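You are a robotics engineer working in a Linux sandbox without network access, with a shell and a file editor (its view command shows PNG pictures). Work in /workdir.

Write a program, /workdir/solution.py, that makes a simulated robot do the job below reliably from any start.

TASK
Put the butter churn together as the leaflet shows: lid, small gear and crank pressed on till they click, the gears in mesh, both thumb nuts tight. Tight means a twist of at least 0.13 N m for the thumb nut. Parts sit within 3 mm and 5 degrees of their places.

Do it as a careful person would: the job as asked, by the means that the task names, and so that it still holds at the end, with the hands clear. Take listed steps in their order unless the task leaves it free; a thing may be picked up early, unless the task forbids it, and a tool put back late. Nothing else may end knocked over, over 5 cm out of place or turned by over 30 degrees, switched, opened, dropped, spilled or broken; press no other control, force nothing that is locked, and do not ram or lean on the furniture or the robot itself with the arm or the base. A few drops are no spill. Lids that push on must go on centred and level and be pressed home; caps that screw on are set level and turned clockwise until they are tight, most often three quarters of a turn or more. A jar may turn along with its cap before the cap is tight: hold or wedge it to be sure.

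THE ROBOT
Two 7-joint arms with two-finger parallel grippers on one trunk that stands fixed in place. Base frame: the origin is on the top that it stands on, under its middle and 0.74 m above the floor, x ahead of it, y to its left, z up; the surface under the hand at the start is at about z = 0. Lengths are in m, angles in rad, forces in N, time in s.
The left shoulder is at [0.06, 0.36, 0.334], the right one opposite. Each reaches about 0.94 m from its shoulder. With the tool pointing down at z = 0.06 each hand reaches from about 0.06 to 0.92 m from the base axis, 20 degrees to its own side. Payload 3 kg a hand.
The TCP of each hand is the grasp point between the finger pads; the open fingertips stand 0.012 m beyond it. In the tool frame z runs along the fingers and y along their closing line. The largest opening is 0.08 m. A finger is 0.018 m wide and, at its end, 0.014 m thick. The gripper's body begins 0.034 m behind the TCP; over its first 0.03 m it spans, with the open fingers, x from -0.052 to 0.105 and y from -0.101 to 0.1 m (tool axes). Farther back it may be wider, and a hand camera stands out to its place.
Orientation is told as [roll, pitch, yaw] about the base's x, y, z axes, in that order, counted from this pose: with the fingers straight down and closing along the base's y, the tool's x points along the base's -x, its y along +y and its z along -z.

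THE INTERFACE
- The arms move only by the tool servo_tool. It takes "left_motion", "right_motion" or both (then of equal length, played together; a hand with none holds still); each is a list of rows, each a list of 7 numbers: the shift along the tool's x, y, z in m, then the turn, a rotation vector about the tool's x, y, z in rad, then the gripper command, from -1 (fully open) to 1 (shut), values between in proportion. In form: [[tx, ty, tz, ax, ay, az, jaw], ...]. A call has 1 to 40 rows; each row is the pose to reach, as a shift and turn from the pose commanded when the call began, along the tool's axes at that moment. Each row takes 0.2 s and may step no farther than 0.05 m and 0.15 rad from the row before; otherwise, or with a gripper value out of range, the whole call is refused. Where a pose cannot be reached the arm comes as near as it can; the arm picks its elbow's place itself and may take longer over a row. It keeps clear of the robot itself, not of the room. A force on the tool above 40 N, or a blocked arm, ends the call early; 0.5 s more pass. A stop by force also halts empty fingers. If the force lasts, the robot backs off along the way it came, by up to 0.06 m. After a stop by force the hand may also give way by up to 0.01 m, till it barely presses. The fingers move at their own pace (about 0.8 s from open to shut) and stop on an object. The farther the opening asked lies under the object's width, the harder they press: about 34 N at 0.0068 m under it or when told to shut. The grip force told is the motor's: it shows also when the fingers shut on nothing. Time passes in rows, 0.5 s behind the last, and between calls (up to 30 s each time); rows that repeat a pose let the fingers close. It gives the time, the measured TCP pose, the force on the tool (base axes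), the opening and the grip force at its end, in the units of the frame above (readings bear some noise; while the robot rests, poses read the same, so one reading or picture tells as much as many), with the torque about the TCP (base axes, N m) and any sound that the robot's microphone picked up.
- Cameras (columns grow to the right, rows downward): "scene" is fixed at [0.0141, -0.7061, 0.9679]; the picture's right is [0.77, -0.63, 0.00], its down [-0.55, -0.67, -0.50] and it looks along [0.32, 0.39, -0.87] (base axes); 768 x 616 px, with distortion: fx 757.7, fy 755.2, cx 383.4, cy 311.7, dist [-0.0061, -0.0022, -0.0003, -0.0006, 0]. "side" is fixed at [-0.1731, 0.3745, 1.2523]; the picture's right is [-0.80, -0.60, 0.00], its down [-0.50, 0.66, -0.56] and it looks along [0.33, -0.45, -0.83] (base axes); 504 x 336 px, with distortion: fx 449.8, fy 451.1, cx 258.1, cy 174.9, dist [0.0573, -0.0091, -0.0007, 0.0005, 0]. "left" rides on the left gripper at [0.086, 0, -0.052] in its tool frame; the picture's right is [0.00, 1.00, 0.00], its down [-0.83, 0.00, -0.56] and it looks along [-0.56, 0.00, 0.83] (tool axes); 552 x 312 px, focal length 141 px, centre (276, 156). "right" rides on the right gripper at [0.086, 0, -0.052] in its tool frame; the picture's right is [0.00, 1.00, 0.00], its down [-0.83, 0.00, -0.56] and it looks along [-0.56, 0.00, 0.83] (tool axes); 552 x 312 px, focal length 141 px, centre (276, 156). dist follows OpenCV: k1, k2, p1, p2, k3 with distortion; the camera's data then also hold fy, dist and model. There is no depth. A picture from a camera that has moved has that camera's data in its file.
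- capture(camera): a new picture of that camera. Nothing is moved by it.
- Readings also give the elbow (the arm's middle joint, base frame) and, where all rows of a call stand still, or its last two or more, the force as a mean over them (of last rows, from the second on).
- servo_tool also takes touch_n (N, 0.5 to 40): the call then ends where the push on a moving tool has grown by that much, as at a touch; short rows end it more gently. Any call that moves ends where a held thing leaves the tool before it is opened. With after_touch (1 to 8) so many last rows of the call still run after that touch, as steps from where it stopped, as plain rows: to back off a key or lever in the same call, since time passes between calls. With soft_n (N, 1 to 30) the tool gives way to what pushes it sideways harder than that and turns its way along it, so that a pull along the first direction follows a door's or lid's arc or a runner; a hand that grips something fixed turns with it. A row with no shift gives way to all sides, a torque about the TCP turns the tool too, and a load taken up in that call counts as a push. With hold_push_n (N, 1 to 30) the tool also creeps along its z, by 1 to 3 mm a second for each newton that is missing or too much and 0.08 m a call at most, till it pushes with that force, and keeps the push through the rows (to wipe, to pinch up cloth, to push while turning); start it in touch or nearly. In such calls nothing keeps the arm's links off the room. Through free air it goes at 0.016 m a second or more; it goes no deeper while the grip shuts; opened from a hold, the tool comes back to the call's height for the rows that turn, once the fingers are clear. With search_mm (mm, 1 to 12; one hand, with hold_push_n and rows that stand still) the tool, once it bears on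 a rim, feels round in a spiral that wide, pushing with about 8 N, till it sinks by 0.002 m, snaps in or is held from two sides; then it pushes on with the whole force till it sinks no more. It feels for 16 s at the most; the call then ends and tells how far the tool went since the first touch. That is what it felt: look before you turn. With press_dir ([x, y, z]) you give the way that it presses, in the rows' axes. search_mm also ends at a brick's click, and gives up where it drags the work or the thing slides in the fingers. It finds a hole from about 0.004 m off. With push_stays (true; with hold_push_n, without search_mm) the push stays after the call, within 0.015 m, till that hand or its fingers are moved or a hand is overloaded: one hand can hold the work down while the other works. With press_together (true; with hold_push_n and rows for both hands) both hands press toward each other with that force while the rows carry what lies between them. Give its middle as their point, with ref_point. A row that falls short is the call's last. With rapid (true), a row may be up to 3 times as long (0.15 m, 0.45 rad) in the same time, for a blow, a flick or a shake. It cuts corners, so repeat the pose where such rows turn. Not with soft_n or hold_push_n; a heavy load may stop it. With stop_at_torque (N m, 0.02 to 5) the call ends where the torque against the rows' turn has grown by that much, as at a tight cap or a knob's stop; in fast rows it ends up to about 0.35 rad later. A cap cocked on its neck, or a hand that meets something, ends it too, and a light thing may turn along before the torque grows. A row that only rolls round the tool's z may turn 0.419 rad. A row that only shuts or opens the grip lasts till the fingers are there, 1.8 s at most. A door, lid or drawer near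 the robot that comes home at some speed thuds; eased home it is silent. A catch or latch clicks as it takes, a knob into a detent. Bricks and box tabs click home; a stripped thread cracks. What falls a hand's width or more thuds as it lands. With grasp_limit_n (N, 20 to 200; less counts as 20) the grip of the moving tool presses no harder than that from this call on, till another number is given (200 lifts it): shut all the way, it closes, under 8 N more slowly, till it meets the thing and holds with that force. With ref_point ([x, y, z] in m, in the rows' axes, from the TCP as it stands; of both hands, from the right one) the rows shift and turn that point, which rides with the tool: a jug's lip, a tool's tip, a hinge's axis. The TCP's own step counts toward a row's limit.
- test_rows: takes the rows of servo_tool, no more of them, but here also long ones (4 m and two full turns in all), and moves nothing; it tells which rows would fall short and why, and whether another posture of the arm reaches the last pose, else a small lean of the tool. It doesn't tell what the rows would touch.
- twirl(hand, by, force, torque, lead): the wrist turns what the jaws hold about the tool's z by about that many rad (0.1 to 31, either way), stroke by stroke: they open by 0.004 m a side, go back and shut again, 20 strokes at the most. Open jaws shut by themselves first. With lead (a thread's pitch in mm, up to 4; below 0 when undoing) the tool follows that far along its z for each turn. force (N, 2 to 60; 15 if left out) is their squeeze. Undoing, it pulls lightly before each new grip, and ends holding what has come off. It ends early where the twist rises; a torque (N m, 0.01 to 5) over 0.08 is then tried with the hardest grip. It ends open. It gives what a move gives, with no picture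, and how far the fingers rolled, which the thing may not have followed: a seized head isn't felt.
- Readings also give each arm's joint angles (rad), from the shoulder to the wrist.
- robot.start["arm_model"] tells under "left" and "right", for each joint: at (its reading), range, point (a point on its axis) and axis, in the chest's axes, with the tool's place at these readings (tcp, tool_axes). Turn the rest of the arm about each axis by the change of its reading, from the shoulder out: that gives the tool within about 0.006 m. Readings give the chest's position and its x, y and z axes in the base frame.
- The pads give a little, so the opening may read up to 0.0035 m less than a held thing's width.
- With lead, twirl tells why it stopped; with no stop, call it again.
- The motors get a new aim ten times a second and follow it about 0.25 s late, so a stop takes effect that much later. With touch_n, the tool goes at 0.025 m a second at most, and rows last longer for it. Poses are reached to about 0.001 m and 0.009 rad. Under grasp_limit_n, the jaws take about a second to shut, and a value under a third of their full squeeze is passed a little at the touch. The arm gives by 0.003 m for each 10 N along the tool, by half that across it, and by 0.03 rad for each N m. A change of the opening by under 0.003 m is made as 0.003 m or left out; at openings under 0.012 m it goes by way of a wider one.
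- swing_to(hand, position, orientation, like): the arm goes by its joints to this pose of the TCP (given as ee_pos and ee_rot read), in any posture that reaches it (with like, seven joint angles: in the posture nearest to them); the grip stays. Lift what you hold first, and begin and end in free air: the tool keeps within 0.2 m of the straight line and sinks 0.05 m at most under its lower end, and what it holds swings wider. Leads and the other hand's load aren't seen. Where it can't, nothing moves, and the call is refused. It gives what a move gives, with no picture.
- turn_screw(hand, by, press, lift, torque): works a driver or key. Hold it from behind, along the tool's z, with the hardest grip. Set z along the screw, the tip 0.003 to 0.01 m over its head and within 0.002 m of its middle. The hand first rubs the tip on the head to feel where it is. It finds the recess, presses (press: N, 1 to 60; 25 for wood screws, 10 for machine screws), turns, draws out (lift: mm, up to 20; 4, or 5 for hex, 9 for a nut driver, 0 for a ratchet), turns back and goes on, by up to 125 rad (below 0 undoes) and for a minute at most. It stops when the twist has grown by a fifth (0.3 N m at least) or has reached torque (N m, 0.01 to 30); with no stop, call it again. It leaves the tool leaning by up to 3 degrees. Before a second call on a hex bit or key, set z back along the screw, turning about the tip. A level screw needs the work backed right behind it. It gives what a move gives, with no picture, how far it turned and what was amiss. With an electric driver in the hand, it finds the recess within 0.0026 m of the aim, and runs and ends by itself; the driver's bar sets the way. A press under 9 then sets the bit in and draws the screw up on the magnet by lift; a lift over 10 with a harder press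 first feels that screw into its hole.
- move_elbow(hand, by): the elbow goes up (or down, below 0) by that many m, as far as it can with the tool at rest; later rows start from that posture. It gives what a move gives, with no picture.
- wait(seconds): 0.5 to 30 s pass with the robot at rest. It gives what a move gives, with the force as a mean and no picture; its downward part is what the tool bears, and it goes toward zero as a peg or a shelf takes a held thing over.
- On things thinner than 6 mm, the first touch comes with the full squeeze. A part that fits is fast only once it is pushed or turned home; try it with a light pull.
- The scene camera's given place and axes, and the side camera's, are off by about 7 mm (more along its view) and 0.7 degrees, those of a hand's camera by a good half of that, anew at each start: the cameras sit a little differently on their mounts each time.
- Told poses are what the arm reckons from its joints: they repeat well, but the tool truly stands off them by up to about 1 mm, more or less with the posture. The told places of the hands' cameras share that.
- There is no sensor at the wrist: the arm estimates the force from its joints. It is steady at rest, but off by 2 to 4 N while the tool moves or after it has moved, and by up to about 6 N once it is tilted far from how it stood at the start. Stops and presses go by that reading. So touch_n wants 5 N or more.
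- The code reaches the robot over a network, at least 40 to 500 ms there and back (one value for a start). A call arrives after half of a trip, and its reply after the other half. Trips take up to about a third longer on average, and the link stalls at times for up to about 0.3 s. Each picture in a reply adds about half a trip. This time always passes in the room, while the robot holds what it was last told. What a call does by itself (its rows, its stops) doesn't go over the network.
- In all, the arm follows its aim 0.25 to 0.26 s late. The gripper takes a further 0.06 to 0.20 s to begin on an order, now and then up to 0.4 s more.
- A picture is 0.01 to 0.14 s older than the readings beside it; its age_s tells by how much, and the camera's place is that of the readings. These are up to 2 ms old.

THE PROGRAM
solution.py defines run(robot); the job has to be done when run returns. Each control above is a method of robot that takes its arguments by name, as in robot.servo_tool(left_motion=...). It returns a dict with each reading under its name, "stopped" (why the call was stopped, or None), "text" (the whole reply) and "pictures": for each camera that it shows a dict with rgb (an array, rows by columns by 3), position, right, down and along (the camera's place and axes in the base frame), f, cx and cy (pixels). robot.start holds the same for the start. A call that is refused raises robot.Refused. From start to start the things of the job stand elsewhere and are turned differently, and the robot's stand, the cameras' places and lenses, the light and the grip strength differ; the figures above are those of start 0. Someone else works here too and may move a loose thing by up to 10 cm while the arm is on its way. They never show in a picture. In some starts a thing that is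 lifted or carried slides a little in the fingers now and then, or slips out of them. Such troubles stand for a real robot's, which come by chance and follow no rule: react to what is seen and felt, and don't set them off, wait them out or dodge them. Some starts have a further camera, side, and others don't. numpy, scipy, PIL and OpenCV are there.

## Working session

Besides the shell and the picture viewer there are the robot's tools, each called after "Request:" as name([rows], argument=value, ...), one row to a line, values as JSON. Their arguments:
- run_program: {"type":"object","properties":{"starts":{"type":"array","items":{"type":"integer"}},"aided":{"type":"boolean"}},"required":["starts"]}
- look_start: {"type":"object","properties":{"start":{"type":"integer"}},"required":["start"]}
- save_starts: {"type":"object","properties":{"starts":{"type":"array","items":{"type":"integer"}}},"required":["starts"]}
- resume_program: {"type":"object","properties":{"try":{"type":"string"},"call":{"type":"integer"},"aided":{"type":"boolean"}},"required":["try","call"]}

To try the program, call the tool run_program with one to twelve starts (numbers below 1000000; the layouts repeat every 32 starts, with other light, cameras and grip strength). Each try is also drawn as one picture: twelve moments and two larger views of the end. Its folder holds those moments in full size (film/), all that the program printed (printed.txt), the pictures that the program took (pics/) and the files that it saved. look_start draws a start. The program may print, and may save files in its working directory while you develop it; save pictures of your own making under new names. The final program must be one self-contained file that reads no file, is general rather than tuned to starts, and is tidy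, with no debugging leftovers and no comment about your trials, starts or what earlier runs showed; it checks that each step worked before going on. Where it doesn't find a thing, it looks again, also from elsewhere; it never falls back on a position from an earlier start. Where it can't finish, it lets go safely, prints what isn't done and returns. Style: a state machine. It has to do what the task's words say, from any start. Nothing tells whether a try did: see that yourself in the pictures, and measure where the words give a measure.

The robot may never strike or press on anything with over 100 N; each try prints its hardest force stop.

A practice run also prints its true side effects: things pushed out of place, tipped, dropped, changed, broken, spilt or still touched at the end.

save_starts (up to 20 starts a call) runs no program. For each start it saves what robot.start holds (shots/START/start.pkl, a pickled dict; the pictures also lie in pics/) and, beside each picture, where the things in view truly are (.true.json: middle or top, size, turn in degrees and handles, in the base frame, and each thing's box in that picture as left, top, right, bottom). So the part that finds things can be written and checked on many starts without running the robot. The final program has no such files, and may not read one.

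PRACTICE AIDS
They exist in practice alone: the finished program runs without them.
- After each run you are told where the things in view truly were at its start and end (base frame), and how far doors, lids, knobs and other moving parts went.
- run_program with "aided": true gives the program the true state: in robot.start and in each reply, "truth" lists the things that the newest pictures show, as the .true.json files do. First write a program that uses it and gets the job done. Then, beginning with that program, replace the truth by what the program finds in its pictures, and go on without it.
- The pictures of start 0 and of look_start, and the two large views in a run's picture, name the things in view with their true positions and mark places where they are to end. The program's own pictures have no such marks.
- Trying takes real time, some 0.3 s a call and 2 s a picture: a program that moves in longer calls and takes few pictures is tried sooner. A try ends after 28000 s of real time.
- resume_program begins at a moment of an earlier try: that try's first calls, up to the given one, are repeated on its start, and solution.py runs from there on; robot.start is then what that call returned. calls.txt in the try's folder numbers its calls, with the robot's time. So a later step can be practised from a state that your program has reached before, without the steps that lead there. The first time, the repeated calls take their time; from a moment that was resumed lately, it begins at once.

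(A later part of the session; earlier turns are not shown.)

```bash
cd /workdir; ls; wc -l src/*.py; diff -r dev/src_041 src | head -300
```

```text
dev
pics
runs
shots
solution.py
src
start0
   101 src/a_head.py
   363 src/b_shapes.py
   123 src/c_kin.py
   121 src/d_arm.py
   220 src/e_room.py
   323 src/f_plan.py
   201 src/g_see.py
   371 src/h_find.py
   500 src/i_job.py
  2323 total
diff -r dev/src_041/f_plan.py src/f_plan.py
239a240,247
>     def crowding(self, places):
>         """How cramped the churn would be at each place: near the robot's body, or nearer to things than at present."""
>         room = self.room
>         body = np.min([thing.kind.distance(thing.pose, places + (0, 0, 0.25)) for thing in room.fixtures], 0)
>         gaps = np.minimum([thing.kind.distance(thing.pose, np.vstack([room.churn.pose[:3, 3], places]))
>                            for thing in room.things if thing is not room.churn], 0.13)
>         return np.maximum(0.2 - body, 0) + 0.4 * np.maximum(gaps[:, :1] - gaps[:, 1:], 0).sum(0)
> 
241c249
<         """The least slide of the held churn that frees the parts beside it; None if none is needed or none will do."""
---
>         """The short slide of the held churn, if any, that leaves the most room and hems in no part."""
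246,252c254,260
<         for thing in self.hemmed_in()[:1]:
<             ways = sorted(OUTWARDS, key=lambda way: way @ (thing.centre - churn.centre))[:9]
<             for slide in self.slides(churn, here, arm.grip.opening, arm.pose, ways, (0.018, 0.026, 0.034)):
<                 churn.pose = slide @ pose
<                 if not self.hemmed_in():
<                     found = slide
<                     break
---
>         slides = self.slides(churn, here, arm.grip.opening, arm.pose, OUTWARDS, (0.018, 0.028, 0.038, 0.048))
>         steps = np.vstack([np.zeros(3), slides[:, :3, 3]])
>         for step in steps[np.argsort(self.crowding(pose[:3, 3] + steps) + 0.25 * length(steps))]:
>             churn.pose = shift(*step) @ pose
>             if not self.hemmed_in():
>                 found = shift(*step) if step.any() else None
>                 break
diff -r dev/src_041/i_job.py src/i_job.py
93c93
<         for _ in range(4):
---
>         for _ in range(6):
98c98
<             poses = flat_moves((0, -3 * MM, 3 * MM), (0, -0.25, 0.25), arm.pose[:2, 3]) @ arm.pose
---
>             poses = flat_moves((0, -4 * MM, 4 * MM), (0, -0.2, 0.2), arm.pose[:2, 3])[1:] @ arm.pose
100c100,103
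<             arm.play(arm.rows_to(poses[self.room.clearance(arm, postures).argmax()]))
---
>             for pose in poses[np.argsort(-self.room.clearance(arm, postures))]:
>                 arm.play(arm.rows_to(pose))
>                 if arm.miss(pose) < 2 * MM:
>                     break
364c367
<         """Slides the churn a little by its lid, if a part stands too close beside it to be taken."""
---
>         """Slides the churn a little by its lid, if it stands too close to the robot, or to a part to be taken."""
380c383
<         yaw = heading(arm.pose @ DOWN)
---
>         place, yaw = arm.pose[:3, 3], heading(arm.pose @ DOWN)
395c398
<                 twist, stopped = self.stroke(angle, 0.3, 4 * MM, stop_at_torque=0.22)
---
>                 twist, stopped = self.stroke(place, angle, 0.3, 4 * MM, stop_at_torque=0.22)
397c400
<                 twist, stopped = self.stroke(angle, 0.075, 9.5 * MM)
---
>                 twist, stopped = self.stroke(place, angle, 0.075, 9.5 * MM)
403,404c406,407
<     def stroke(self, angle, pace, depth, **options):
<         """Shuts the fingers, bears down so that the jar stays put, rolls the hand and lets go.
---
>     def stroke(self, place, angle, pace, depth, **options):
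>         """Shuts the fingers, draws the creeping jar back to its place, bears down on it, rolls the hand and lets go.
410,412c413,417
<         down = [(0, 0, z, 0, 0, 0, 0.0) for z in np.linspace(0, depth, int(depth / 0.003) + 1)]
<         rolls = [(0, 0, depth, 0, 0, roll) for roll in np.linspace(0, angle, int(angle / pace) + 2)[1:]]
<         stopped = arm.play(down + rolls, **options)
---
>         x, y = np.clip(apply(inverse(arm.pose), place)[:2], -4 * MM, 4 * MM)
>         down = [(x, y, z, 0, 0, 0) for z in np.linspace(0, depth, int(depth / 0.003) + 1)]
>         rolls = [(x, y, depth, 0, 0, roll) for roll in np.linspace(0, angle, int(angle / pace) + 2)[1:]]
>         DEBUG("pull", round(x / MM, 1), round(y / MM, 1))
>         stopped = arm.play([np.zeros(7), *down, *rolls], **options)
```

```bash
cd /workdir; cat src/a_head.py src/f_plan.py
```

```text
"""Puts the butter churn together with two arms, from what their cameras show.

Lengths are in metres, angles in radians, poses are 4 x 4 matrices in the base frame.
The tables of shapes are written in millimetres.
"""
from contextlib import contextmanager, suppress
from copy import copy
from dataclasses import dataclass, replace
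from enum import Enum, auto
from functools import cache, cached_property
from itertools import product
from operator import itemgetter

import cv2
import numpy as np
from scipy.spatial.distance import cdist
from scipy.spatial.transform import Rotation

MM = 1e-3
DEG = np.pi / 180
first = itemgetter(0)


class Trouble(Exception):
    """A step did not work out; the state machine decides what to do about it."""


class Blocked(Trouble):
    """There is no clear way to where an arm was to go; it has not set out."""


# ---------------------------------------------------------------- poses

def shift(x=0.0, y=0.0, z=0.0):
    pose = np.eye(4)
    pose[:3, 3] = x, y, z
    return pose


def turn(x=0.0, y=0.0, z=0.0):
    pose = np.eye(4)
    pose[:3, :3] = cv2.Rodrigues(np.array([x, y, z], float))[0]
    return pose


def inverse(pose):
    return np.linalg.inv(pose)


def apply(pose, points):
    return np.asarray(points) @ pose[:3, :3].T + pose[:3, 3]


def rotvec(pose):
    return Rotation.from_matrix(pose[..., :3, :3]).as_rotvec()


def heading(pose):
    return np.arctan2(pose[1, 0], pose[0, 0])


def tilt(pose):
    return np.arccos(np.clip(pose[2, 2], -1, 1))


def about(point, move):
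    """A move that is given about a point, as a move in the base frame."""
    return shift(*point) @ move @ shift(*np.negative(point))


def wrap(angle):
    return (angle + np.pi) % (2 * np.pi) - np.pi


def length(vectors):
    return np.sqrt(np.einsum("...i,...i", vectors, vectors))


def unit(vectors):
    return vectors / np.maximum(length(vectors), 1e-12)[..., None]


def grid(*axes):
    return np.stack(np.meshgrid(*axes, indexing="ij"), -1).reshape(-1, len(axes))


def beads(start, end, radius, count):
    """A row of spheres (x, y, z, radius)."""
    return np.c_[np.linspace(start, end, count), np.full(count, radius)]


DOWN = turn(y=np.pi)
ROUND = np.arange(0, 360, 15) * DEG
OUTWARDS = np.c_[np.cos(ROUND), np.sin(ROUND), 0 * ROUND]


def pointing(x, y, z, yaw, lean=0.0):
    """The tool's pose, fingers down; a lean above zero raises the hand's camera."""
    return shift(x, y, z) @ turn(z=yaw) @ turn(y=lean) @ DOWN




# ---------------------------------------------------------------- choosing grasps

HOVER = 0.055
LOOK_RISE = 0.016
TRAVEL_HEIGHT = 0.25
LEANS = np.arange(-45, 61, 7.5) * DEG


@dataclass
class Pick:
    """A way to take a thing. It goes straight to its place if direct; else it is set down again."""
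    thing: Thing
    grip: Grip
    lane: Lane
    direct: bool = False

    @property
    def hold(self):
        return inverse(self.lane.pose) @ self.thing.pose


@dataclass
class Tug:
    """A way to slide a thing: the hand comes down beside it, goes in to the pinch, back out, and on to its exit."""
    thing: Thing
    opening: float
    lane: Lane
    pinch: np.ndarray
    exit: Lane = None


def grasp_pose(thing, grip, yaw, lean):
    """The tool's pose for a grip; a leaning hand stands higher, so that its fingertips go no lower."""
    x, y, z = apply(thing.pose, np.array(grip.point) * MM)
    z = max(z, 9 * MM) + (7.2 * np.cos(lean) + 9.6 * abs(np.sin(lean)) - 7.2) * MM
    return pointing(x, y, z, yaw, lean) @ shift(z=-PAD_MIDDLE)


def grasp_yaws(thing, grip):
    line = grip.line(thing.pose)
    if line is None:
        return ROUND
    return np.arctan2(line[1], line[0]) + np.array([-90, 90]) * DEG if abs(line[2]) < 0.2 else []


def follow(pose, grip, before, after):
    """A planned grasp, carried along with a small move of its thing."""
    point, old, new = np.array(grip.point) * MM, grip.line(before), grip.line(after)
    swing = 0.0 if old is None or new is None else np.arctan2(np.cross(old, new)[2], old[:2] @ new[:2])
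    return shift(*apply(after, point)) @ turn(z=swing) @ shift(*-apply(before, point)) @ pose


def upright_lean(hold):
    """How the hand leans while the thing that it holds stands upright."""
    return np.arctan2(hold[0, 2], -hold[2, 2])


class Planner:
    """Finds an arm and a grasp that put a part in its place, or else set it down where that can be done."""

    def __init__(self, room):
        self.room = room

    def margins(self):
        """Makes the room's margins ever smaller, for as long as no plan is found."""
        for self.room.leeway in (0.0, 3 * MM, 6 * MM):
            yield

    def choose(self, step, things):
        """The best pick for a step, if any. Where room is scarce, the idle arm makes way; then the margins shrink."""
        for _ in self.margins():
            for busy in [self.room.churn, *things]:
                for arm in self.room.arms[::-1]:
                    self.room.park(arm, busy.pose[:3, 3])
                pick = self.direct(step, things, self.room.arms) or self.indirect(step, things)
                if pick:
                    return pick
        return None

    def way_on(self, step, arm):
        """A lane for setting down the part that the arm now holds."""
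        for _ in self.margins():
            lane = self.staging(arm, step, arm.grip, arm.hold)
            if lane:
                return lane
        raise Trouble(f"there is no place to stand the {step.kind.name}")

    def lanes_to(self, thing, *arguments):
        """The room's lanes for a hand that may come as close to a thing as it takes to grasp it."""
        margin, thing.margin = thing.margin, 0.5 * MM
        lanes = self.room.lanes(*arguments)
        thing.margin = margin
        return lanes

    def picks(self, arm, thing, leans, swivel=0.0):
        """The grasps that the arm can take, best first."""
        found = []
        for grip in thing.kind.grips:
            choices = [(yaw, lean) for yaw in grasp_yaws(thing, grip) for lean in leans]
            if choices and (thing.upright or grip.fallen):
                poses = [grasp_pose(thing, grip, *choice) for choice in choices]
                height = TRAVEL_HEIGHT + grip.point[2] * MM / 2
                for lane in self.lanes_to(thing, arm, poses, grip.opening, HOVER, height, swivel):
                    lane.cost += 2 * abs(choices[lane.index][1]) + 2 * self.blind_spots(thing, lane)
                    found.append(Pick(thing, grip, lane))
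        return sorted(found, key=lambda pick: pick.lane.cost)

    def blind_spots(self, thing, lane):
        """From how many of the two places where the hand's camera looks at a thing something tall hides it."""
        tall = [self.room.mast] + [each for each in self.room.things if not each.kind.grips]
        rays = np.array([apply(pose, HAND_CAMERA) for pose in (lane.top, shift(z=HOVER) @ lane.pose)]) - thing.centre
        depths = [each.kind.hit(each.pose, thing.centre, unit(rays)) for each in tall]
        return np.sum(np.min(depths, 0) < length(rays))

    def direct(self, step, things, arms):
        """The best pick after which a part can go straight to its place."""
        options = []
        for thing, arm in product([thing for thing in things if thing.upright], arms):
            picks = [pick for pick in self.picks(arm, thing, [0.0]) if pick.grip.fits]
            for pick in picks[:1] if picks and picks[0].grip.across is None else picks:
                lane = self.fitting(arm, step, pick.grip, pick.hold)
                if lane:
                    options.append((pick.lane.cost + lane.cost, replace(pick, direct=True)))
        return min(options, key=lambda option: option[0])[1] if options else None

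    def indirect(self, step, things):
        """The best pick after which a part can be set down better than it is now."""
        for swivel in (0.0, 0.6, -0.6):
            options = [option for thing, arm in product(things, self.room.arms)
                       for option in self.prospects(arm, thing, swivel)]
            for _, _, pick in sorted(options, key=first)[:6]:
                self.room.things.remove(pick.thing)
                staging = self.staging(pick.lane.arm, step, pick.grip, pick.hold)
                self.room.things.append(pick.thing)
                if staging:
                    return pick
        return None

    def prospects(self, arm, thing, swivel=0.0):
        """The best pick for each lean of the hand, with a cost and the least tilt at which it can leave the part."""
        picks = {}
        for pick in self.picks(arm, thing, LEANS, swivel):
            picks.setdefault((pick.grip.width, round(upright_lean(pick.hold) / DEG)), pick)
        return [(pick.lane.cost + 12 * cost, tilt(rest), pick) for pick in picks.values()
                for cost, _, rest in self.ways_down(thing.kind, pick.grip, pick.hold)[:1]]

    def tug(self, things):
        """The best way to slide one of the parts towards an open place."""
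        for _ in self.margins():
            options = []
            for thing, arm in product(things, self.room.arms):
                spots = self.spots([arm], 0.0)
                tugs = [tug for width in (20, 35, 50, 65) for tug in self.pinches(arm, thing, width)]
                for tug in sorted(tugs, key=lambda tug: tug.lane.cost)[:12]:
                    slides = self.slides(thing, tug.lane, tug.opening, tug.pinch, OUTWARDS, np.arange(1, 7) * 0.02)
                    ends = np.array([np.eye(4), *slides]) @ tug.lane.pose
                    left = cdist(ends[:, :3, 3], spots).min(1)
                    options += [(tug.lane.cost + lane.cost + 40 * left[lane.index], replace(tug, exit=lane))
                                for lane in self.lanes_to(thing, arm, ends, tug.opening, HOVER, TRAVEL_HEIGHT)]
            if options:
                return min(options, key=first)[1]
        self.room.barred = []
        raise Trouble(f"no arm can get at the {things[0].kind.name}")

    def pinches(self, arm, thing, width):
        """Ways for a leaning hand to get its fingers round a thing. The last bit is felt, and may leave no margin."""
        grips = [Grip((solid.low + solid.high) / 2 / MM, width) for solid in thing.kind.solids if solid.colour]
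        opening, leans = grips[0].opening, LEANS[::2][LEANS[::2] != 0]
        poses = np.array([grasp_pose(thing, *choice) for choice in product(grips, ROUND, leans)])
        hand = hand_spheres(opening)
        play = np.array([(thing.kind.distance(thing.pose, apply(pose, hand[:, :3])) - hand[:, 3]).min()
                         for pose in poses])
        beside = [shift(*-0.025 * unit(pose[:2, 2])) @ pose for pose in poses]
        lanes = self.lanes_to(thing, arm, beside, opening, HOVER, TRAVEL_HEIGHT)
        found = []
        self.room.things.remove(thing)
        for lane in lanes:
            if play[lane.index] > 0:
                posture, good = arm.chain.solve(poses[[lane.index]], lane.posture)
                room = self.room.clearance(arm, posture, opening)[0]
                lane.cost -= 200 * min(room, 0) + 300 * min(play[lane.index], 8 * MM)
                found += [Tug(thing, opening, lane, poses[lane.index])] * bool(good[0] and room > -0.015)
        self.room.things.append(thing)
        return found

    def slides(self, thing, lane, opening, grasp, ways, distances):
        """The shifts from a lane's foot for which the hand and a thing so grasped have room all the way."""
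        room, arm = self.room, lane.arm
        slides = np.array([shift(*far * way) for far, way in product(distances, ways)])
        postures, good = arm.chain.solve(slides @ lane.pose, lane.posture)
        corners = apply(lane.pose @ inverse(grasp) @ thing.pose, thing.kind.corners) + slides[:, None, :3, 3]
        room.things.remove(thing)
        good &= (arm.chain.slack(postures) > 0.07) & (room.clearance(arm, postures, opening) > 0)
        for other in room.things + room.fixtures:
            good &= other.kind.distance(other.pose, corners, 0.01).min(1) > 5 * MM
        room.things.append(thing)
        return slides[np.logical_and.accumulate(good.reshape(len(distances), -1)).ravel()]

    def seats(self, step):
        """The poses in which the step's part may go on, each with a cost. The lid keeps its posts from the robot."""
        seat = self.room.churn.pose @ step.pose()
        if step.kind is BRIDGE:
            return [(seat, 0.0)]
        if step.kind is not LID:
            return [(seat @ turn(z=angle), 0.0) for angle in ROUND]
        away = min((seat[:2, 3] - thing.pose[:2, 3] for thing in self.room.fixtures), key=length)
        pin = np.arctan2(away[1], away[0]) - np.pi / 2
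        weight = 4.0 if length(away) < 0.3 else 0.5
        return [(shift(*seat[:3, 3]) @ turn(z=pin + angle), weight * (abs(np.sin(angle)) + (np.cos(angle) < 0) / 4))
                for angle in ROUND]

    def fitting(self, arm, step, grip, hold):
        """The best lane for putting the held part on. A nut needs room for the hand to roll clockwise."""
        seats, costs = zip(*self.seats(step))
        poses = np.array(seats) @ inverse(hold)
        need = (step.entry - step.seat[2]) * MM + LOOK_RISE
        for swivel in (0.0, 0.5, -0.5, 1.0, -1.0):
            lanes = self.room.lanes(arm, poses, grip.opening, need, TRAVEL_HEIGHT + grip.point[2] * MM, swivel)
            rolls = {lane.index: lane.posture[6] for lane in lanes}
            for lane in lanes:
                lane.cost += costs[lane.index]
                if step.kind is NUT:
                    ahead = [rolls.get((lane.index - k) % len(ROUND), np.inf) for k in range(len(ROUND))]
                    lane.sweep = ROUND[np.argmin([abs(b - a) < 1 for a, b in zip(ahead, ahead[1:] + [np.inf])])]
                    lane.cost += 12 / lane.sweep if lane.sweep > 0.7 else np.inf
            best = min(lanes, key=lambda lane: lane.cost, default=None)
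            if best and best.cost < np.inf:
                return best
        return None

    def hemmed_in(self):
        """The parts beside the churn that no hand can get at."""
        room = self.room
        near = [thing for thing in room.things
                if thing.kind.grips and length((thing.centre - room.churn.centre)[:2]) < 0.16]
        return [thing for thing in near if not any(self.picks(arm, thing, LEANS[::2]) for arm in room.arms)]

    def crowding(self, places):
        """How cramped the churn would be at each place: near the robot's body, or nearer to things than at present."""
        room = self.room
        body = np.min([thing.kind.distance(thing.pose, places + (0, 0, 0.25)) for thing in room.fixtures], 0)
        gaps = np.minimum([thing.kind.distance(thing.pose, np.vstack([room.churn.pose[:3, 3], places]))
                           for thing in room.things if thing is not room.churn], 0.13)
        return np.maximum(0.2 - body, 0) + 0.4 * np.maximum(gaps[:, :1] - gaps[:, 1:], 0).sum(0)

    def way_out(self, arm):
        """The short slide of the held churn, if any, that leaves the most room and hems in no part."""
        churn, found = self.room.churn, None
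        kind, pose = churn.kind, churn.pose
        here = Lane(arm, arm.pose, arm.pose, arm.posture)
        churn.kind, self.room.leeway = churn_after(len(STEPS) - 1), 0.0
        slides = self.slides(churn, here, arm.grip.opening, arm.pose, OUTWARDS, (0.018, 0.028, 0.038, 0.048))
        steps = np.vstack([np.zeros(3), slides[:, :3, 3]])
        for step in steps[np.argsort(self.crowding(pose[:3, 3] + steps) + 0.25 * length(steps))]:
            churn.pose = shift(*step) @ pose
            if not self.hemmed_in():
                found = shift(*step) if step.any() else None
                break
        churn.kind, churn.pose = kind, pose
        return found

    def can_fit(self, arm, step):
        thing = Thing(step.kind, np.eye(4))
        return any(self.fitting(arm, step, grip, inverse(grasp_pose(thing, grip, yaw, 0.0)))
                   for grip in step.kind.grips if grip.fits for yaw in grasp_yaws(thing, grip)[:2])

    def spots(self, arms, needed):
        """Places with that much room round them, best first: in easy reach of the arms, far from the table's edge."""
        table = self.room.table
        size = table.kind.bounds.high - 0.1
        cells = grid(np.arange(-size[0], size[0], 0.02), np.arange(-size[1], size[1], 0.02), [0.0])
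        spots, free = apply(table.pose, cells), np.full(len(cells), 0.11)
        for thing in self.room.things + self.room.fixtures:
            tall = apply(thing.pose, thing.kind.bounds.high)[2] > 0.05
            free = np.minimum(free, thing.kind.distance(thing.pose, spots + (0, 0, 0.01), 0.2) + (0 if tall else 0.02))
        strain = np.max([np.abs(length(spots - arm.chain.foot[:3, 3]) - 0.52) for arm in arms], 0)
        costs = 0.3 * np.maximum(strain - 0.1, 0) + 2 * np.maximum(strain - 0.2, 0) - free
        costs += 0.3 * np.maximum((np.abs(cells) - size)[:, :2].max(1) + 0.13, 0)
        costs[(free < needed) | (spots[:, 0] < 0.15)] = np.inf
        found = []
        while costs.min() < np.inf and len(found) < 8:
            found.append(spots[costs.argmin()])
            costs[length(spots - found[-1]) < 0.07] = np.inf
        return found

    def ways_down(self, kind, grip, hold):
        """Ways to let a held part go over the origin, each as a cost, the tool's pose and the part's pose at rest."""
        hand, found = hand_spheres(grip.opening), []
        leans = wrap(upright_lean(hold) + np.arange(0, 360, 2.5) * DEG)
        for lean in leans[(leans > -46 * DEG) & (leans < 76 * DEG)]:
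            pose = pointing(0, 0, 0, 0, lean)
            pose = kind.lowering(pose @ hold) @ shift(*-apply(pose @ hold, kind.middle)[:2]) @ pose
            rest, sure = kind.settle(pose @ hold)
            if sure and self.room.headroom(apply(pose, hand[:, :3]), hand[:, 3]).min() > 0:
                fall, strain = abs(tilt(pose @ hold) - tilt(rest)), max(0.3 * (abs(lean) - 45 * DEG), 0.01 * abs(lean))
                found.append((tilt(rest) + fall + strain, pose, rest))
        return sorted(found, key=first)[::3]

    def serves(self, arm, step, thing):
        """Whether the arm could take a part from there to its place or, if it lies, turn it nearer to upright."""
        self.room.things.append(thing)
        if thing.upright:
            good = self.direct(step, [thing], [arm]) is not None
        else:
            good = any(least < tilt(thing.pose) - 0.1 for _, least, _ in self.prospects(arm, thing))
        self.room.things.pop()
        return good

    def staging(self, arm, step, grip, hold):
        """A lane for setting the held part down, as nearly upright as may be, where it can be taken for its step."""
        kind = step.kind
        needed = min(length((kind.bounds.high - kind.middle)[:2]) + 0.03, 0.09)
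        takers = [each for each in (arm, self.room.other(arm)) if self.can_fit(each, step)]
        places = [(taker, spot) for taker in takers for spot in self.spots([arm, taker], needed)]
        for (_, pose, rest), (taker, spot) in product(self.ways_down(kind, grip, hold), places):
            moves = np.array([shift(*spot) @ turn(z=yaw) for yaw in ROUND])
            lanes = self.room.lanes(arm, moves @ pose, grip.opening, HOVER, TRAVEL_HEIGHT)
            for lane in sorted(lanes, key=lambda lane: lane.cost)[:6 if kind.symmetry or tilt(rest) > 0.1 else 1]:
                if self.serves(taker, step, Thing(kind, moves[lane.index] @ rest)):
                    return lane
        return None
```

```bash
cd /workdir; cat src/i_job.py
```

```text
# ---------------------------------------------------------------- the job

class State(Enum):
    START = auto()
    SURVEY = auto()
    PLAN = auto()
    PICK = auto()
    DRAG = auto()
    STAGE = auto()
    AIM = auto()
    SEAT = auto()
    TURN_OVER = auto()
    PRESS = auto()
    MAKE_ROOM = auto()
    TIGHTEN = auto()
    CHECK = auto()
    REGRIP = auto()
    RECOVER = auto()
    FINISH = auto()
    END = auto()


class Job:
    """The state machine. Each state is the method of its name, which returns the next state.

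    A part goes through PLAN, PICK, AIM, SEAT and CHECK, by way of DRAG if it is hard to get at, of STAGE if it must be
    stood up or passed to the other arm, and of PRESS or TIGHTEN if its step says so. Whatever goes wrong leads to
    RECOVER. Troubles are counted, and every state counts a little, so that the machine always comes to an end.
    """

    MOST_TROUBLES = 22
    IF_BLOCKED = {State.PICK: State.PLAN, State.DRAG: State.PLAN, State.AIM: State.AIM, State.STAGE: State.STAGE}
    TIGHT = 0.13
    PITCH = 1 * MM / (2 * np.pi)

    def __init__(self, robot):
        self.robot = robot
        self.room = Room([Arm(robot, name) for name in ("left", "right")])
        self.eyes = Eyes(robot, self.room)
        self.planner = Planner(self.room)
        self.done = self.troubles = self.tries = 0
        self.choice = self.lane = self.berth = self.last_berth = self.part = self.dropped = None
        self.turned = 0.0

    def run(self):
        state = State.START
        while state is not State.END and self.troubles < self.MOST_TROUBLES + 4:
            DEBUG("state", state.name, self.done)
            state = self.advance(state)
            self.troubles += 0.03
            if self.troubles >= self.MOST_TROUBLES and state not in (State.FINISH, State.END):
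                state = State.RECOVER
        left = [step.kind.name for step in STEPS[self.done:]]
        print("Not done: " + ", ".join(left) if left else "The butter churn is put together.")

    def advance(self, state):
        """Carries out one state, and tells the next."""
        try:
            return getattr(self, state.name.lower())()
        except Blocked:
            DEBUG("blocked")
            self.troubles += 0.2
            return self.IF_BLOCKED.get(state, State.RECOVER)
        except (Trouble, self.robot.Refused) as trouble:
            print(f"{state.name.lower()}: {trouble}")
            self.troubles += 1
            return State.RECOVER

    @property
    def step(self):
        return STEPS[self.done]

    @property
    def arm(self):
        return self.lane.arm

    def loose(self, kind):
        return [thing for thing in self.room.things if thing.kind is kind]

    def reach(self, lane):
        """Goes to the top of a lane. One that could not be reached is not chosen again."""
        self.room.barred.append(lane)
        self.room.travel(lane.arm, lane.posture)
        self.lane = lane
        lane.arm.move(lane.top)
        self.room.barred.pop()

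    def rise(self):
        """Goes straight up to the height of the lane's top. Where the robot's own body bars that, it edges away."""
        arm = self.arm
        for _ in range(6):
            top = shift(z=max(self.lane.top[2, 3] - arm.pose[2, 3], 0)) @ arm.pose
            arm.play(arm.rows_to(top))
            if arm.miss(top) < 0.015:
                return
            poses = flat_moves((0, -4 * MM, 4 * MM), (0, -0.2, 0.2), arm.pose[:2, 3])[1:] @ arm.pose
            postures, _ = arm.chain.solve(shift(z=0.025) @ poses, arm.posture)
            for pose in poses[np.argsort(-self.room.clearance(arm, postures))]:
                arm.play(arm.rows_to(pose))
                if arm.miss(pose) < 2 * MM:
                    break
        raise Trouble(f"the {arm.name} arm does not get up")

    def seat_for(self, pose):
        """The step's place on the churn; a part that may be turned any way stays turned as it is."""
        seat = self.room.churn.pose @ self.step.pose()
        return seat if self.step.kind is BRIDGE else shift(*seat[:3, 3]) @ turn(z=heading(pose))

    def goal(self, rise=0.0):
        """The tool's pose with the held part that high above its place."""
        return shift(z=rise) @ self.seat_for(self.arm.pose @ self.arm.hold) @ inverse(self.arm.hold)

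    def height(self):
        """How high the held part is above its place."""
        return (self.arm.pose @ self.arm.hold)[2, 3] - self.step.seat[2] * MM

    def caught(self):
        return self.height() > self.step.slack * MM

    def slide(self):
        """Looks how the part now sits in the fingers, and tells how far its foot has moved sideways."""
        before = self.arm.pose @ self.arm.hold
        self.eyes.measure_hold(self.arm, self.eyes.look(self.arm))
        return length((self.arm.pose @ self.arm.hold - before)[:2, 3])

    @contextmanager
    def part_on(self):
        """Takes the step's part for a piece of the churn, for a while."""
        try:
            self.room.churn.kind = churn_after(self.done + 1)
            yield self.room.churn
        finally:
            self.room.churn.kind = churn_after(self.done)

    def track(self, view):
        """Follows the churn with the step's part on it, and tells whether it shows. Twisting a nut may turn it."""
        turns = np.array([0, -12, -24] if self.step.thread else [0]) * DEG
        with self.part_on() as churn:
            starts = [churn.turned(angle, self.part.centre) for angle in turns]
            shows = self.eyes.likeliest(churn, [view], starts, 8 * MM)[1] > Eyes.SEEN
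        churn.pose = churn.pose if shows else starts[0]
        DEBUG("track", shows, ((self.seat_for(self.part.pose) - self.part.pose)[:2, 3] / MM).round(1), round(heading(churn.pose) / DEG, 1))
        self.part.pose = self.seat_for(self.part.pose)
        return shows

    def let_go(self):
        self.part = Thing(self.arm.load.kind, self.arm.pose @ self.arm.hold)
        self.arm.relax()
        self.arm.open(self.arm.grip.opening)

    def take(self, thing, grip, pose):
        """Comes down to a thing, shuts the fingers, which draw it to their middle, and makes sure of the grip."""
        arm = self.arm
        arm.settle(shift(z=0.025) @ pose)
        touched = arm.probe(pose, 9, 4 * MM)
        if arm.miss(pose) > (2.5 if touched else 4) * MM:
            raise Trouble(f"the hand did not get down to the {thing.kind.name}")
        arm.shut()
        hold = inverse(arm.pose) @ thing.pose
        arm.hold, arm.grip = shift(y=-apply(hold, np.array(grip.point) * MM)[1]) @ hold, grip
        DEBUG("take", round(arm.gap / MM, 1), (arm.hold[:3, 3] / MM).round(1))
        if abs(arm.gap - grip.width * MM) > 2 * MM:
            raise Trouble(f"the fingers did not close on the {thing.kind.name}")
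        arm.load = thing

    # ------------------------------------------------------------ states

    def start(self):
        """Raises the hands above everything, and finds the table; at a further try, with new pictures as well."""
        room = self.room
        for arm in room.arms:
            if arm.pose[2, 3] < 0.33:
                arm.move(shift(z=0.34 - arm.pose[2, 3]) @ arm.pose)
            arm.parked = arm.posture
        further = [self.eyes.look(arm) for arm in room.arms if self.troubles]
        room.table = find_table(self.eyes.first + further, room.arms)
        for arm in room.arms[::-1]:
            room.park(arm, room.table.pose[:3, 3])
        return State.SURVEY

    def survey(self):
        """Finds all things. If the step's part is missing after a visit to the churn, it may have stayed there."""
        room, churn = self.room, churn_after(self.done)
        missing = self.eyes.survey(kinds_after(self.done))
        stayed = self.last_berth and self.step.kind in missing
        if stayed and churn in missing:
            churn, missing = churn_after(self.done + 1), self.eyes.find(kinds_after(self.done + 1))
        DEBUG("mounts", [arm.mount for arm in self.room.arms])
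        DEBUG("survey", str([kind.name for kind in missing]), [(t.kind.name, t.pose) for t in self.room.things])
        if LEAFLET in missing or churn in missing:
            raise Trouble("the jar or the leaflet was not found")
        room.churn = self.loose(churn)[0]
        room.churn.kind, room.churn.margin = churn_after(self.done), 2 * MM
        if stayed:
            self.berth = self.last_berth
            return State.REGRIP
        return State.PLAN

    def plan(self):
        """Chooses the arm and the grasp for the next part. One that can't be taken, or not in four tries, is slid."""
        if self.done == len(STEPS):
            return State.FINISH
        things = self.loose(self.step.kind)
        if not things:
            self.troubles += 2
            raise Trouble(f"the {self.step.kind.name} was not found")
        self.berth, self.turned, self.tries = None, 0.0, self.tries + 1
        pick = self.planner.choose(self.step, things) if self.tries % 5 else None
        self.choice = pick or self.planner.tug(things)
        self.choice.lane.arm.sounds = ""
        return State.PICK if pick else State.DRAG

    def pick(self):
        """Goes to the part, looks at it from above and again from close by, and lifts it."""
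        thing, grip, lane = self.choice.thing, self.choice.grip, self.choice.lane
        lane.arm.open(grip.opening)
        self.reach(lane)
        planned = thing.pose
        if not self.eyes.review(self.arm, thing):
            return State.PLAN
        for _ in range(3):
            self.arm.descend(shift(z=HOVER) @ follow(lane.pose, grip, planned, thing.pose))
            view = self.eyes.look(self.arm)
            way = self.eyes.locate(thing, view)
            if way > 8 * MM or self.dropped is thing.kind is BRIDGE and self.eyes.other_side_up(thing, view):
                self.rise()
                return State.PLAN
            if way < 2.5 * MM:
                break
        if thing.kind in (NUT, SMALL_GEAR):  # DEBUG
            DEBUG("gearlike", thing.kind.name, round(self.eyes.gear_like(thing, [view]), 2))
        lane.pose = follow(lane.pose, grip, planned, thing.pose)
        try:
            self.take(thing, grip, lane.pose)
        except Trouble:
            self.eyes.doubt(thing, view)
            raise
        self.room.things.remove(thing)
        self.tries = 0
        self.rise()
        return State.AIM if self.choice.direct else State.STAGE

    def drag(self):
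        """Feels its way to a part that is hard to get at, slides it into the open, and looks how it lies there."""
        tug, arm = self.choice, self.choice.lane.arm
        arm.open(tug.opening)
        self.reach(tug.lane)
        if not self.eyes.review(arm, None):
            return State.PLAN
        arm.descend(tug.lane.pose)
        arm.probe(tug.pinch, 9, 4 * MM)
        arm.relax()
        arm.shut()
        pinch = arm.pose
        DEBUG("pinch", round(arm.gap / MM, 1), round(arm.miss(tug.pinch) / MM, 1))
        if not arm.probe(tug.lane.pose, 15, 5 * MM):
            self.lane = tug.exit
            arm.probe(tug.exit.pose, 15, 5 * MM)
        if arm.gap > 3 * MM:
            tug.thing.pose = shift(*(arm.pose - pinch)[:2, 3]) @ tug.thing.pose
        DEBUG("slid", round(arm.gap / MM, 1), round(arm.miss(tug.exit.pose) / MM, 1))
        arm.open(tug.opening)
        self.rise()
        self.room.barred.append(tug.lane)
        self.eyes.locate(tug.thing, self.eyes.look(arm))
        return State.PLAN

    def stage(self):
        """Stands the held part up where it can be taken for its step. The pick that led here is not made twice."""
        arm = self.arm
        self.eyes.measure_hold(arm, self.eyes.look(arm))
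        lane = self.planner.way_on(self.step, arm)
        self.reach(lane)
        if not self.eyes.review(arm, None):
            return State.STAGE
        self.set_down(lane.pose)
        self.part.pose = self.part.kind.settle(self.part.pose)[0]
        self.room.things.append(self.part)
        self.room.barred.append(self.choice.lane)
        self.rise()
        return State.PLAN

    def set_down(self, pose):
        self.arm.descend(shift(z=0.025) @ pose)
        if not self.arm.probe(shift(z=-0.012) @ pose, 6, 2 * MM):
            raise Trouble("the table was not felt under the part")
        self.let_go()

    def aim(self):
        """Brings the held part over its place, by looking at both in the same picture."""
        arm, step, churn = self.arm, self.step, self.room.churn
        lane = self.planner.fitting(arm, step, arm.grip, arm.hold)
        if lane is None:
            return State.STAGE
        self.reach(lane)
        self.berth = self.last_berth = lane
        if not self.eyes.review(arm, churn):
            return State.AIM
        rise = (step.entry - step.seat[2]) * MM + LOOK_RISE
        for _ in range(3):
            arm.settle(self.goal(rise))
            view = self.eyes.look(arm)
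            self.eyes.measure_hold(arm, view)
            if self.eyes.locate(churn, view) > 8 * MM:
                self.rise()
                return State.AIM
            DEBUG("aim", ((self.goal(rise) - arm.pose)[:3, 3] / MM).round(1))
            if arm.miss(self.goal(rise)) < 1.5 * MM:
                arm.settle(self.goal(rise - 0.01))
                return State.SEAT
        raise Trouble(f"the {step.kind.name} does not stay put in the fingers")

    def seat(self):
        """Lowers the part. Where it catches on the way, the hand feels round for the hole, or rocks it into mesh.

        The lid gives the churn its heading, and feeling round may drag the churn along.
        """
        arm, step, churn = self.arm, self.step, self.room.churn
        if step.kind is LID:
            churn.pose = shift(*churn.pose[:3, 3]) @ turn(z=heading(arm.pose @ arm.hold))
        rock = [(0, 0, 0, 0, 0, angle) for angle in 0.05 * np.r_[1:4, 4:-4:-1, -4:1]]
        for attempt, width in enumerate((4, 4, 6, 8, None)):
            arm.probe(shift(z=-self.height() - 7 * MM) @ arm.pose, 10, 2.5 * MM)
            DEBUG("seat", step.kind.name, round(self.height() / MM, 1), round(arm.push))
            slide = self.slide() if self.caught() and not attempt else 0.0
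            if self.height() < -5 * MM:
                self.berth = None
                raise Trouble(f"the churn is not under the {step.kind.name}")
            if step.thread and not self.turned and self.height() < 2 * MM:
                return State.TURN_OVER
            if not self.caught():
                churn.pose = shift(*(arm.pose - self.goal())[:2, 3]) @ churn.pose
                return State.PRESS if step.clicks else State.TIGHTEN if step.thread else State.CHECK
            if slide > 2 * MM:
                self.rise()
                return State.AIM
            if step.kind is LARGE_GEAR and self.height() < 12 * MM:
                arm.play(rock, hold_push_n=6)
            elif width:
                arm.play([np.zeros(6)] * 3, hold_push_n=6, search_mm=width)
            arm.relax()
        raise Trouble(f"the {step.kind.name} does not go on")

    def turn_over(self):
        """A nut that slides down its post without meeting the thread is upside down; it goes back to the table."""
        arm = self.arm
        arm.hold = inverse(arm.pose) @ self.seat_for(arm.pose @ arm.hold) @ NUT.rests[-1]
        self.berth = self.last_berth = None
        self.rise()
        return State.STAGE

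    def press(self):
        """Presses ever harder till the click is heard."""
        arm = self.arm
        for force in (28, 35, 39):
            if "snap" not in arm.sounds:
                arm.relax()
                arm.probe(shift(z=-0.02) @ arm.pose, force, MM)
                DEBUG("press", round(self.height() / MM, 1), round(arm.push), arm.sounds)
        if "snap" not in arm.sounds:
            raise Trouble(f"the {self.step.kind.name} did not click")
        return State.MAKE_ROOM if self.step.kind is LID else State.CHECK

    def make_room(self):
        """Slides the churn a little by its lid, if it stands too close to the robot, or to a part to be taken."""
        arm, churn = self.arm, self.room.churn
        arm.relax()
        slide, before = self.planner.way_out(arm), arm.pose
        if slide is not None:
            arm.probe(slide @ before, 15, 4 * MM)
            churn.pose = shift(*(arm.pose - before)[:2, 3]) @ churn.pose
        return State.CHECK

    def tighten(self):
        """Turns the nut in long strokes while it runs free, then in short ones till they keep ending in a firm twist.

        One reading of the twist is too rough to go by, so what the readings exceed a tight twist by is added up.
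        """
        arm, sweep, thread = self.arm, min(self.lane.sweep, 4.9), self.step.thread * MM / self.PITCH
        self.let_go()
        place, yaw = arm.pose[:3, 3], heading(arm.pose @ DOWN)
        excess, twist, stopped, mark, firm = 0.0, 0.0, False, self.turned, []
        while excess < 2 * self.TIGHT:
            if self.turned > 1.6 * thread:
                raise Trouble("the thumb nut does not get tight")
            free = 0 if stopped or excess or twist > 0.75 * self.TIGHT else 0.88 * thread - self.turned
            angle = min(sweep, free) if free > 0.4 else 0.15 if twist > 1.5 * self.TIGHT else 0.35
            self.track(self.eyes.look(arm))
            start = grasp_pose(Thing(NUT, shift(z=1.5 * MM) @ self.part.pose), arm.grip, yaw, 0.0)
            arm.settle(start @ turn(z=self.turned - mark))
            if self.turned - mark + angle > sweep:
                arm.roll(mark - self.turned)
                arm.settle(start)
                mark = self.turned
            if free > 0.4:
                twist, stopped = self.stroke(place, angle, 0.3, 4 * MM, stop_at_torque=0.22)
            else:
                twist, stopped = self.stroke(place, angle, 0.075, 9.5 * MM)
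            excess = max(excess + min(twist - self.TIGHT, 1.5 * self.TIGHT), 0)
            firm = firm + [twist] if excess else []
        print(f"A thumb nut is tight: its last {len(firm)} strokes ended at {np.mean(firm):.2f} N m on average.")
        return State.CHECK

    def stroke(self, place, angle, pace, depth, **options):
        """Shuts the fingers, draws the creeping jar back to its place, bears down on it, rolls the hand and lets go.

        Tells the twist that the fingers held at the end, and whether the stroke was cut short. The reading has an
        error that changes with every move of the arm, so the twist is what it loses as the fingers open.
        """
        arm, before = self.arm, self.arm.posture[6]
        x, y = np.clip(apply(inverse(arm.pose), place)[:2], -4 * MM, 4 * MM)
        down = [(x, y, z, 0, 0, 0) for z in np.linspace(0, depth, int(depth / 0.003) + 1)]
        rolls = [(x, y, depth, 0, 0, roll) for roll in np.linspace(0, angle, int(angle / pace) + 2)[1:]]
        DEBUG("pull", round(x / MM, 1), round(y / MM, 1))
        stopped = arm.play([np.zeros(7), *down, *rolls], **options)
        self.turned += abs(arm.posture[6] - before)
        gap, twist = arm.gap, arm.twist
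        DEBUG("push", round(arm.push), round(arm.pose[2, 3] / MM, 1))
        arm.open(arm.grip.opening)
        twist -= arm.twist
        DEBUG("stroke", round(self.turned, 1), stopped, round(twist, 2), round(gap / MM, 1), round(arm.pose[2, 3] / MM, 1))
        if not stopped:
            arm.play([(0, 0, -depth, 0, 0, 0)])
        if abs(gap - arm.grip.width * MM) > 2 * MM:
            raise Trouble("the thumb nut is not between the fingers")
        return twist, stopped

    def inspect(self):
        """Looks at the churn from above the part's place, and tells how high the part sits there."""
        view = self.eyes.look(self.arm)
        height = self.eyes.height_of(self.part, view) if self.track(view) else None
        if height is None:
            raise Trouble(f"the {self.step.kind.name} does not show in its place")
        return height

    def check(self):
        """Lets go, and looks whether the part sits in its place."""
        if self.arm.load:
            self.let_go()
        self.arm.move(shift(z=0.04) @ self.arm.pose)
        if self.inspect() > 2.8 * MM:
            raise Trouble(f"the {self.step.kind.name} sits too high")
        self.rise()
        self.done, self.berth, self.last_berth = self.done + 1, None, None
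        self.room.churn.kind, self.room.barred = churn_after(self.done), []
        return State.PLAN

    def regrip(self):
        """Takes hold again of a part that may have stayed on the churn; a round one from whichever side is best."""
        arm, berth, self.berth = self.berth.arm, self.berth, None
        arm.open(arm.grip.opening)
        self.reach(berth)
        with self.part_on() as churn:
            self.eyes.locate(churn, self.eyes.look(arm))
        if self.step.kind is LID:
            arm.hold = inverse(arm.pose) @ shift(*(arm.pose @ arm.hold)[:3, 3]) @ turn(z=heading(churn.pose))
        elif not self.step.kind.symmetry:
            berth = self.planner.fitting(arm, self.step, arm.grip, arm.hold) or berth
            self.reach(berth)
        self.part = Thing(self.step.kind, self.seat_for(arm.pose @ arm.hold))
        arm.move(self.goal(0.06))
        height = max(self.inspect(), 0.0)
        self.part.pose = shift(z=height) @ self.part.pose
        self.berth = berth
        self.take(self.part, arm.grip, self.goal(height))
        return State.SEAT

    def recover(self):
        """Frees the hand: a part that is nearly home stays there, any other goes back to where it was taken."""
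        if self.lane:
            arm = self.arm
            arm.note(self.robot.wait(seconds=1.0))
            if arm.load and arm.gap < 3 * MM:
                self.dropped, arm.load = arm.load.kind, None
            else:
                self.room.barred.append(self.lane)
            if arm.load and not (self.berth and self.height() < 8 * MM):
                arm.grip, self.berth = replace(arm.grip, width=arm.gap / MM), None
                self.rise()
                self.reach(self.choice.lane)
                self.set_down(self.choice.lane.pose)
            arm.open(arm.opening or arm.gap + SPARE)
            self.rise()
            self.lane = None
        if self.troubles >= self.MOST_TROUBLES or self.done == len(STEPS):
            return State.FINISH
        return State.REGRIP if self.berth else State.SURVEY if self.room.table else State.START

    def finish(self):
        """Takes the hands well away; they are above everything as it is."""
        for arm in self.room.arms:
            with suppress(Blocked):
                self.room.swing(arm, arm.parked)
        return State.END


def run(robot):
    Job(robot).run()
```

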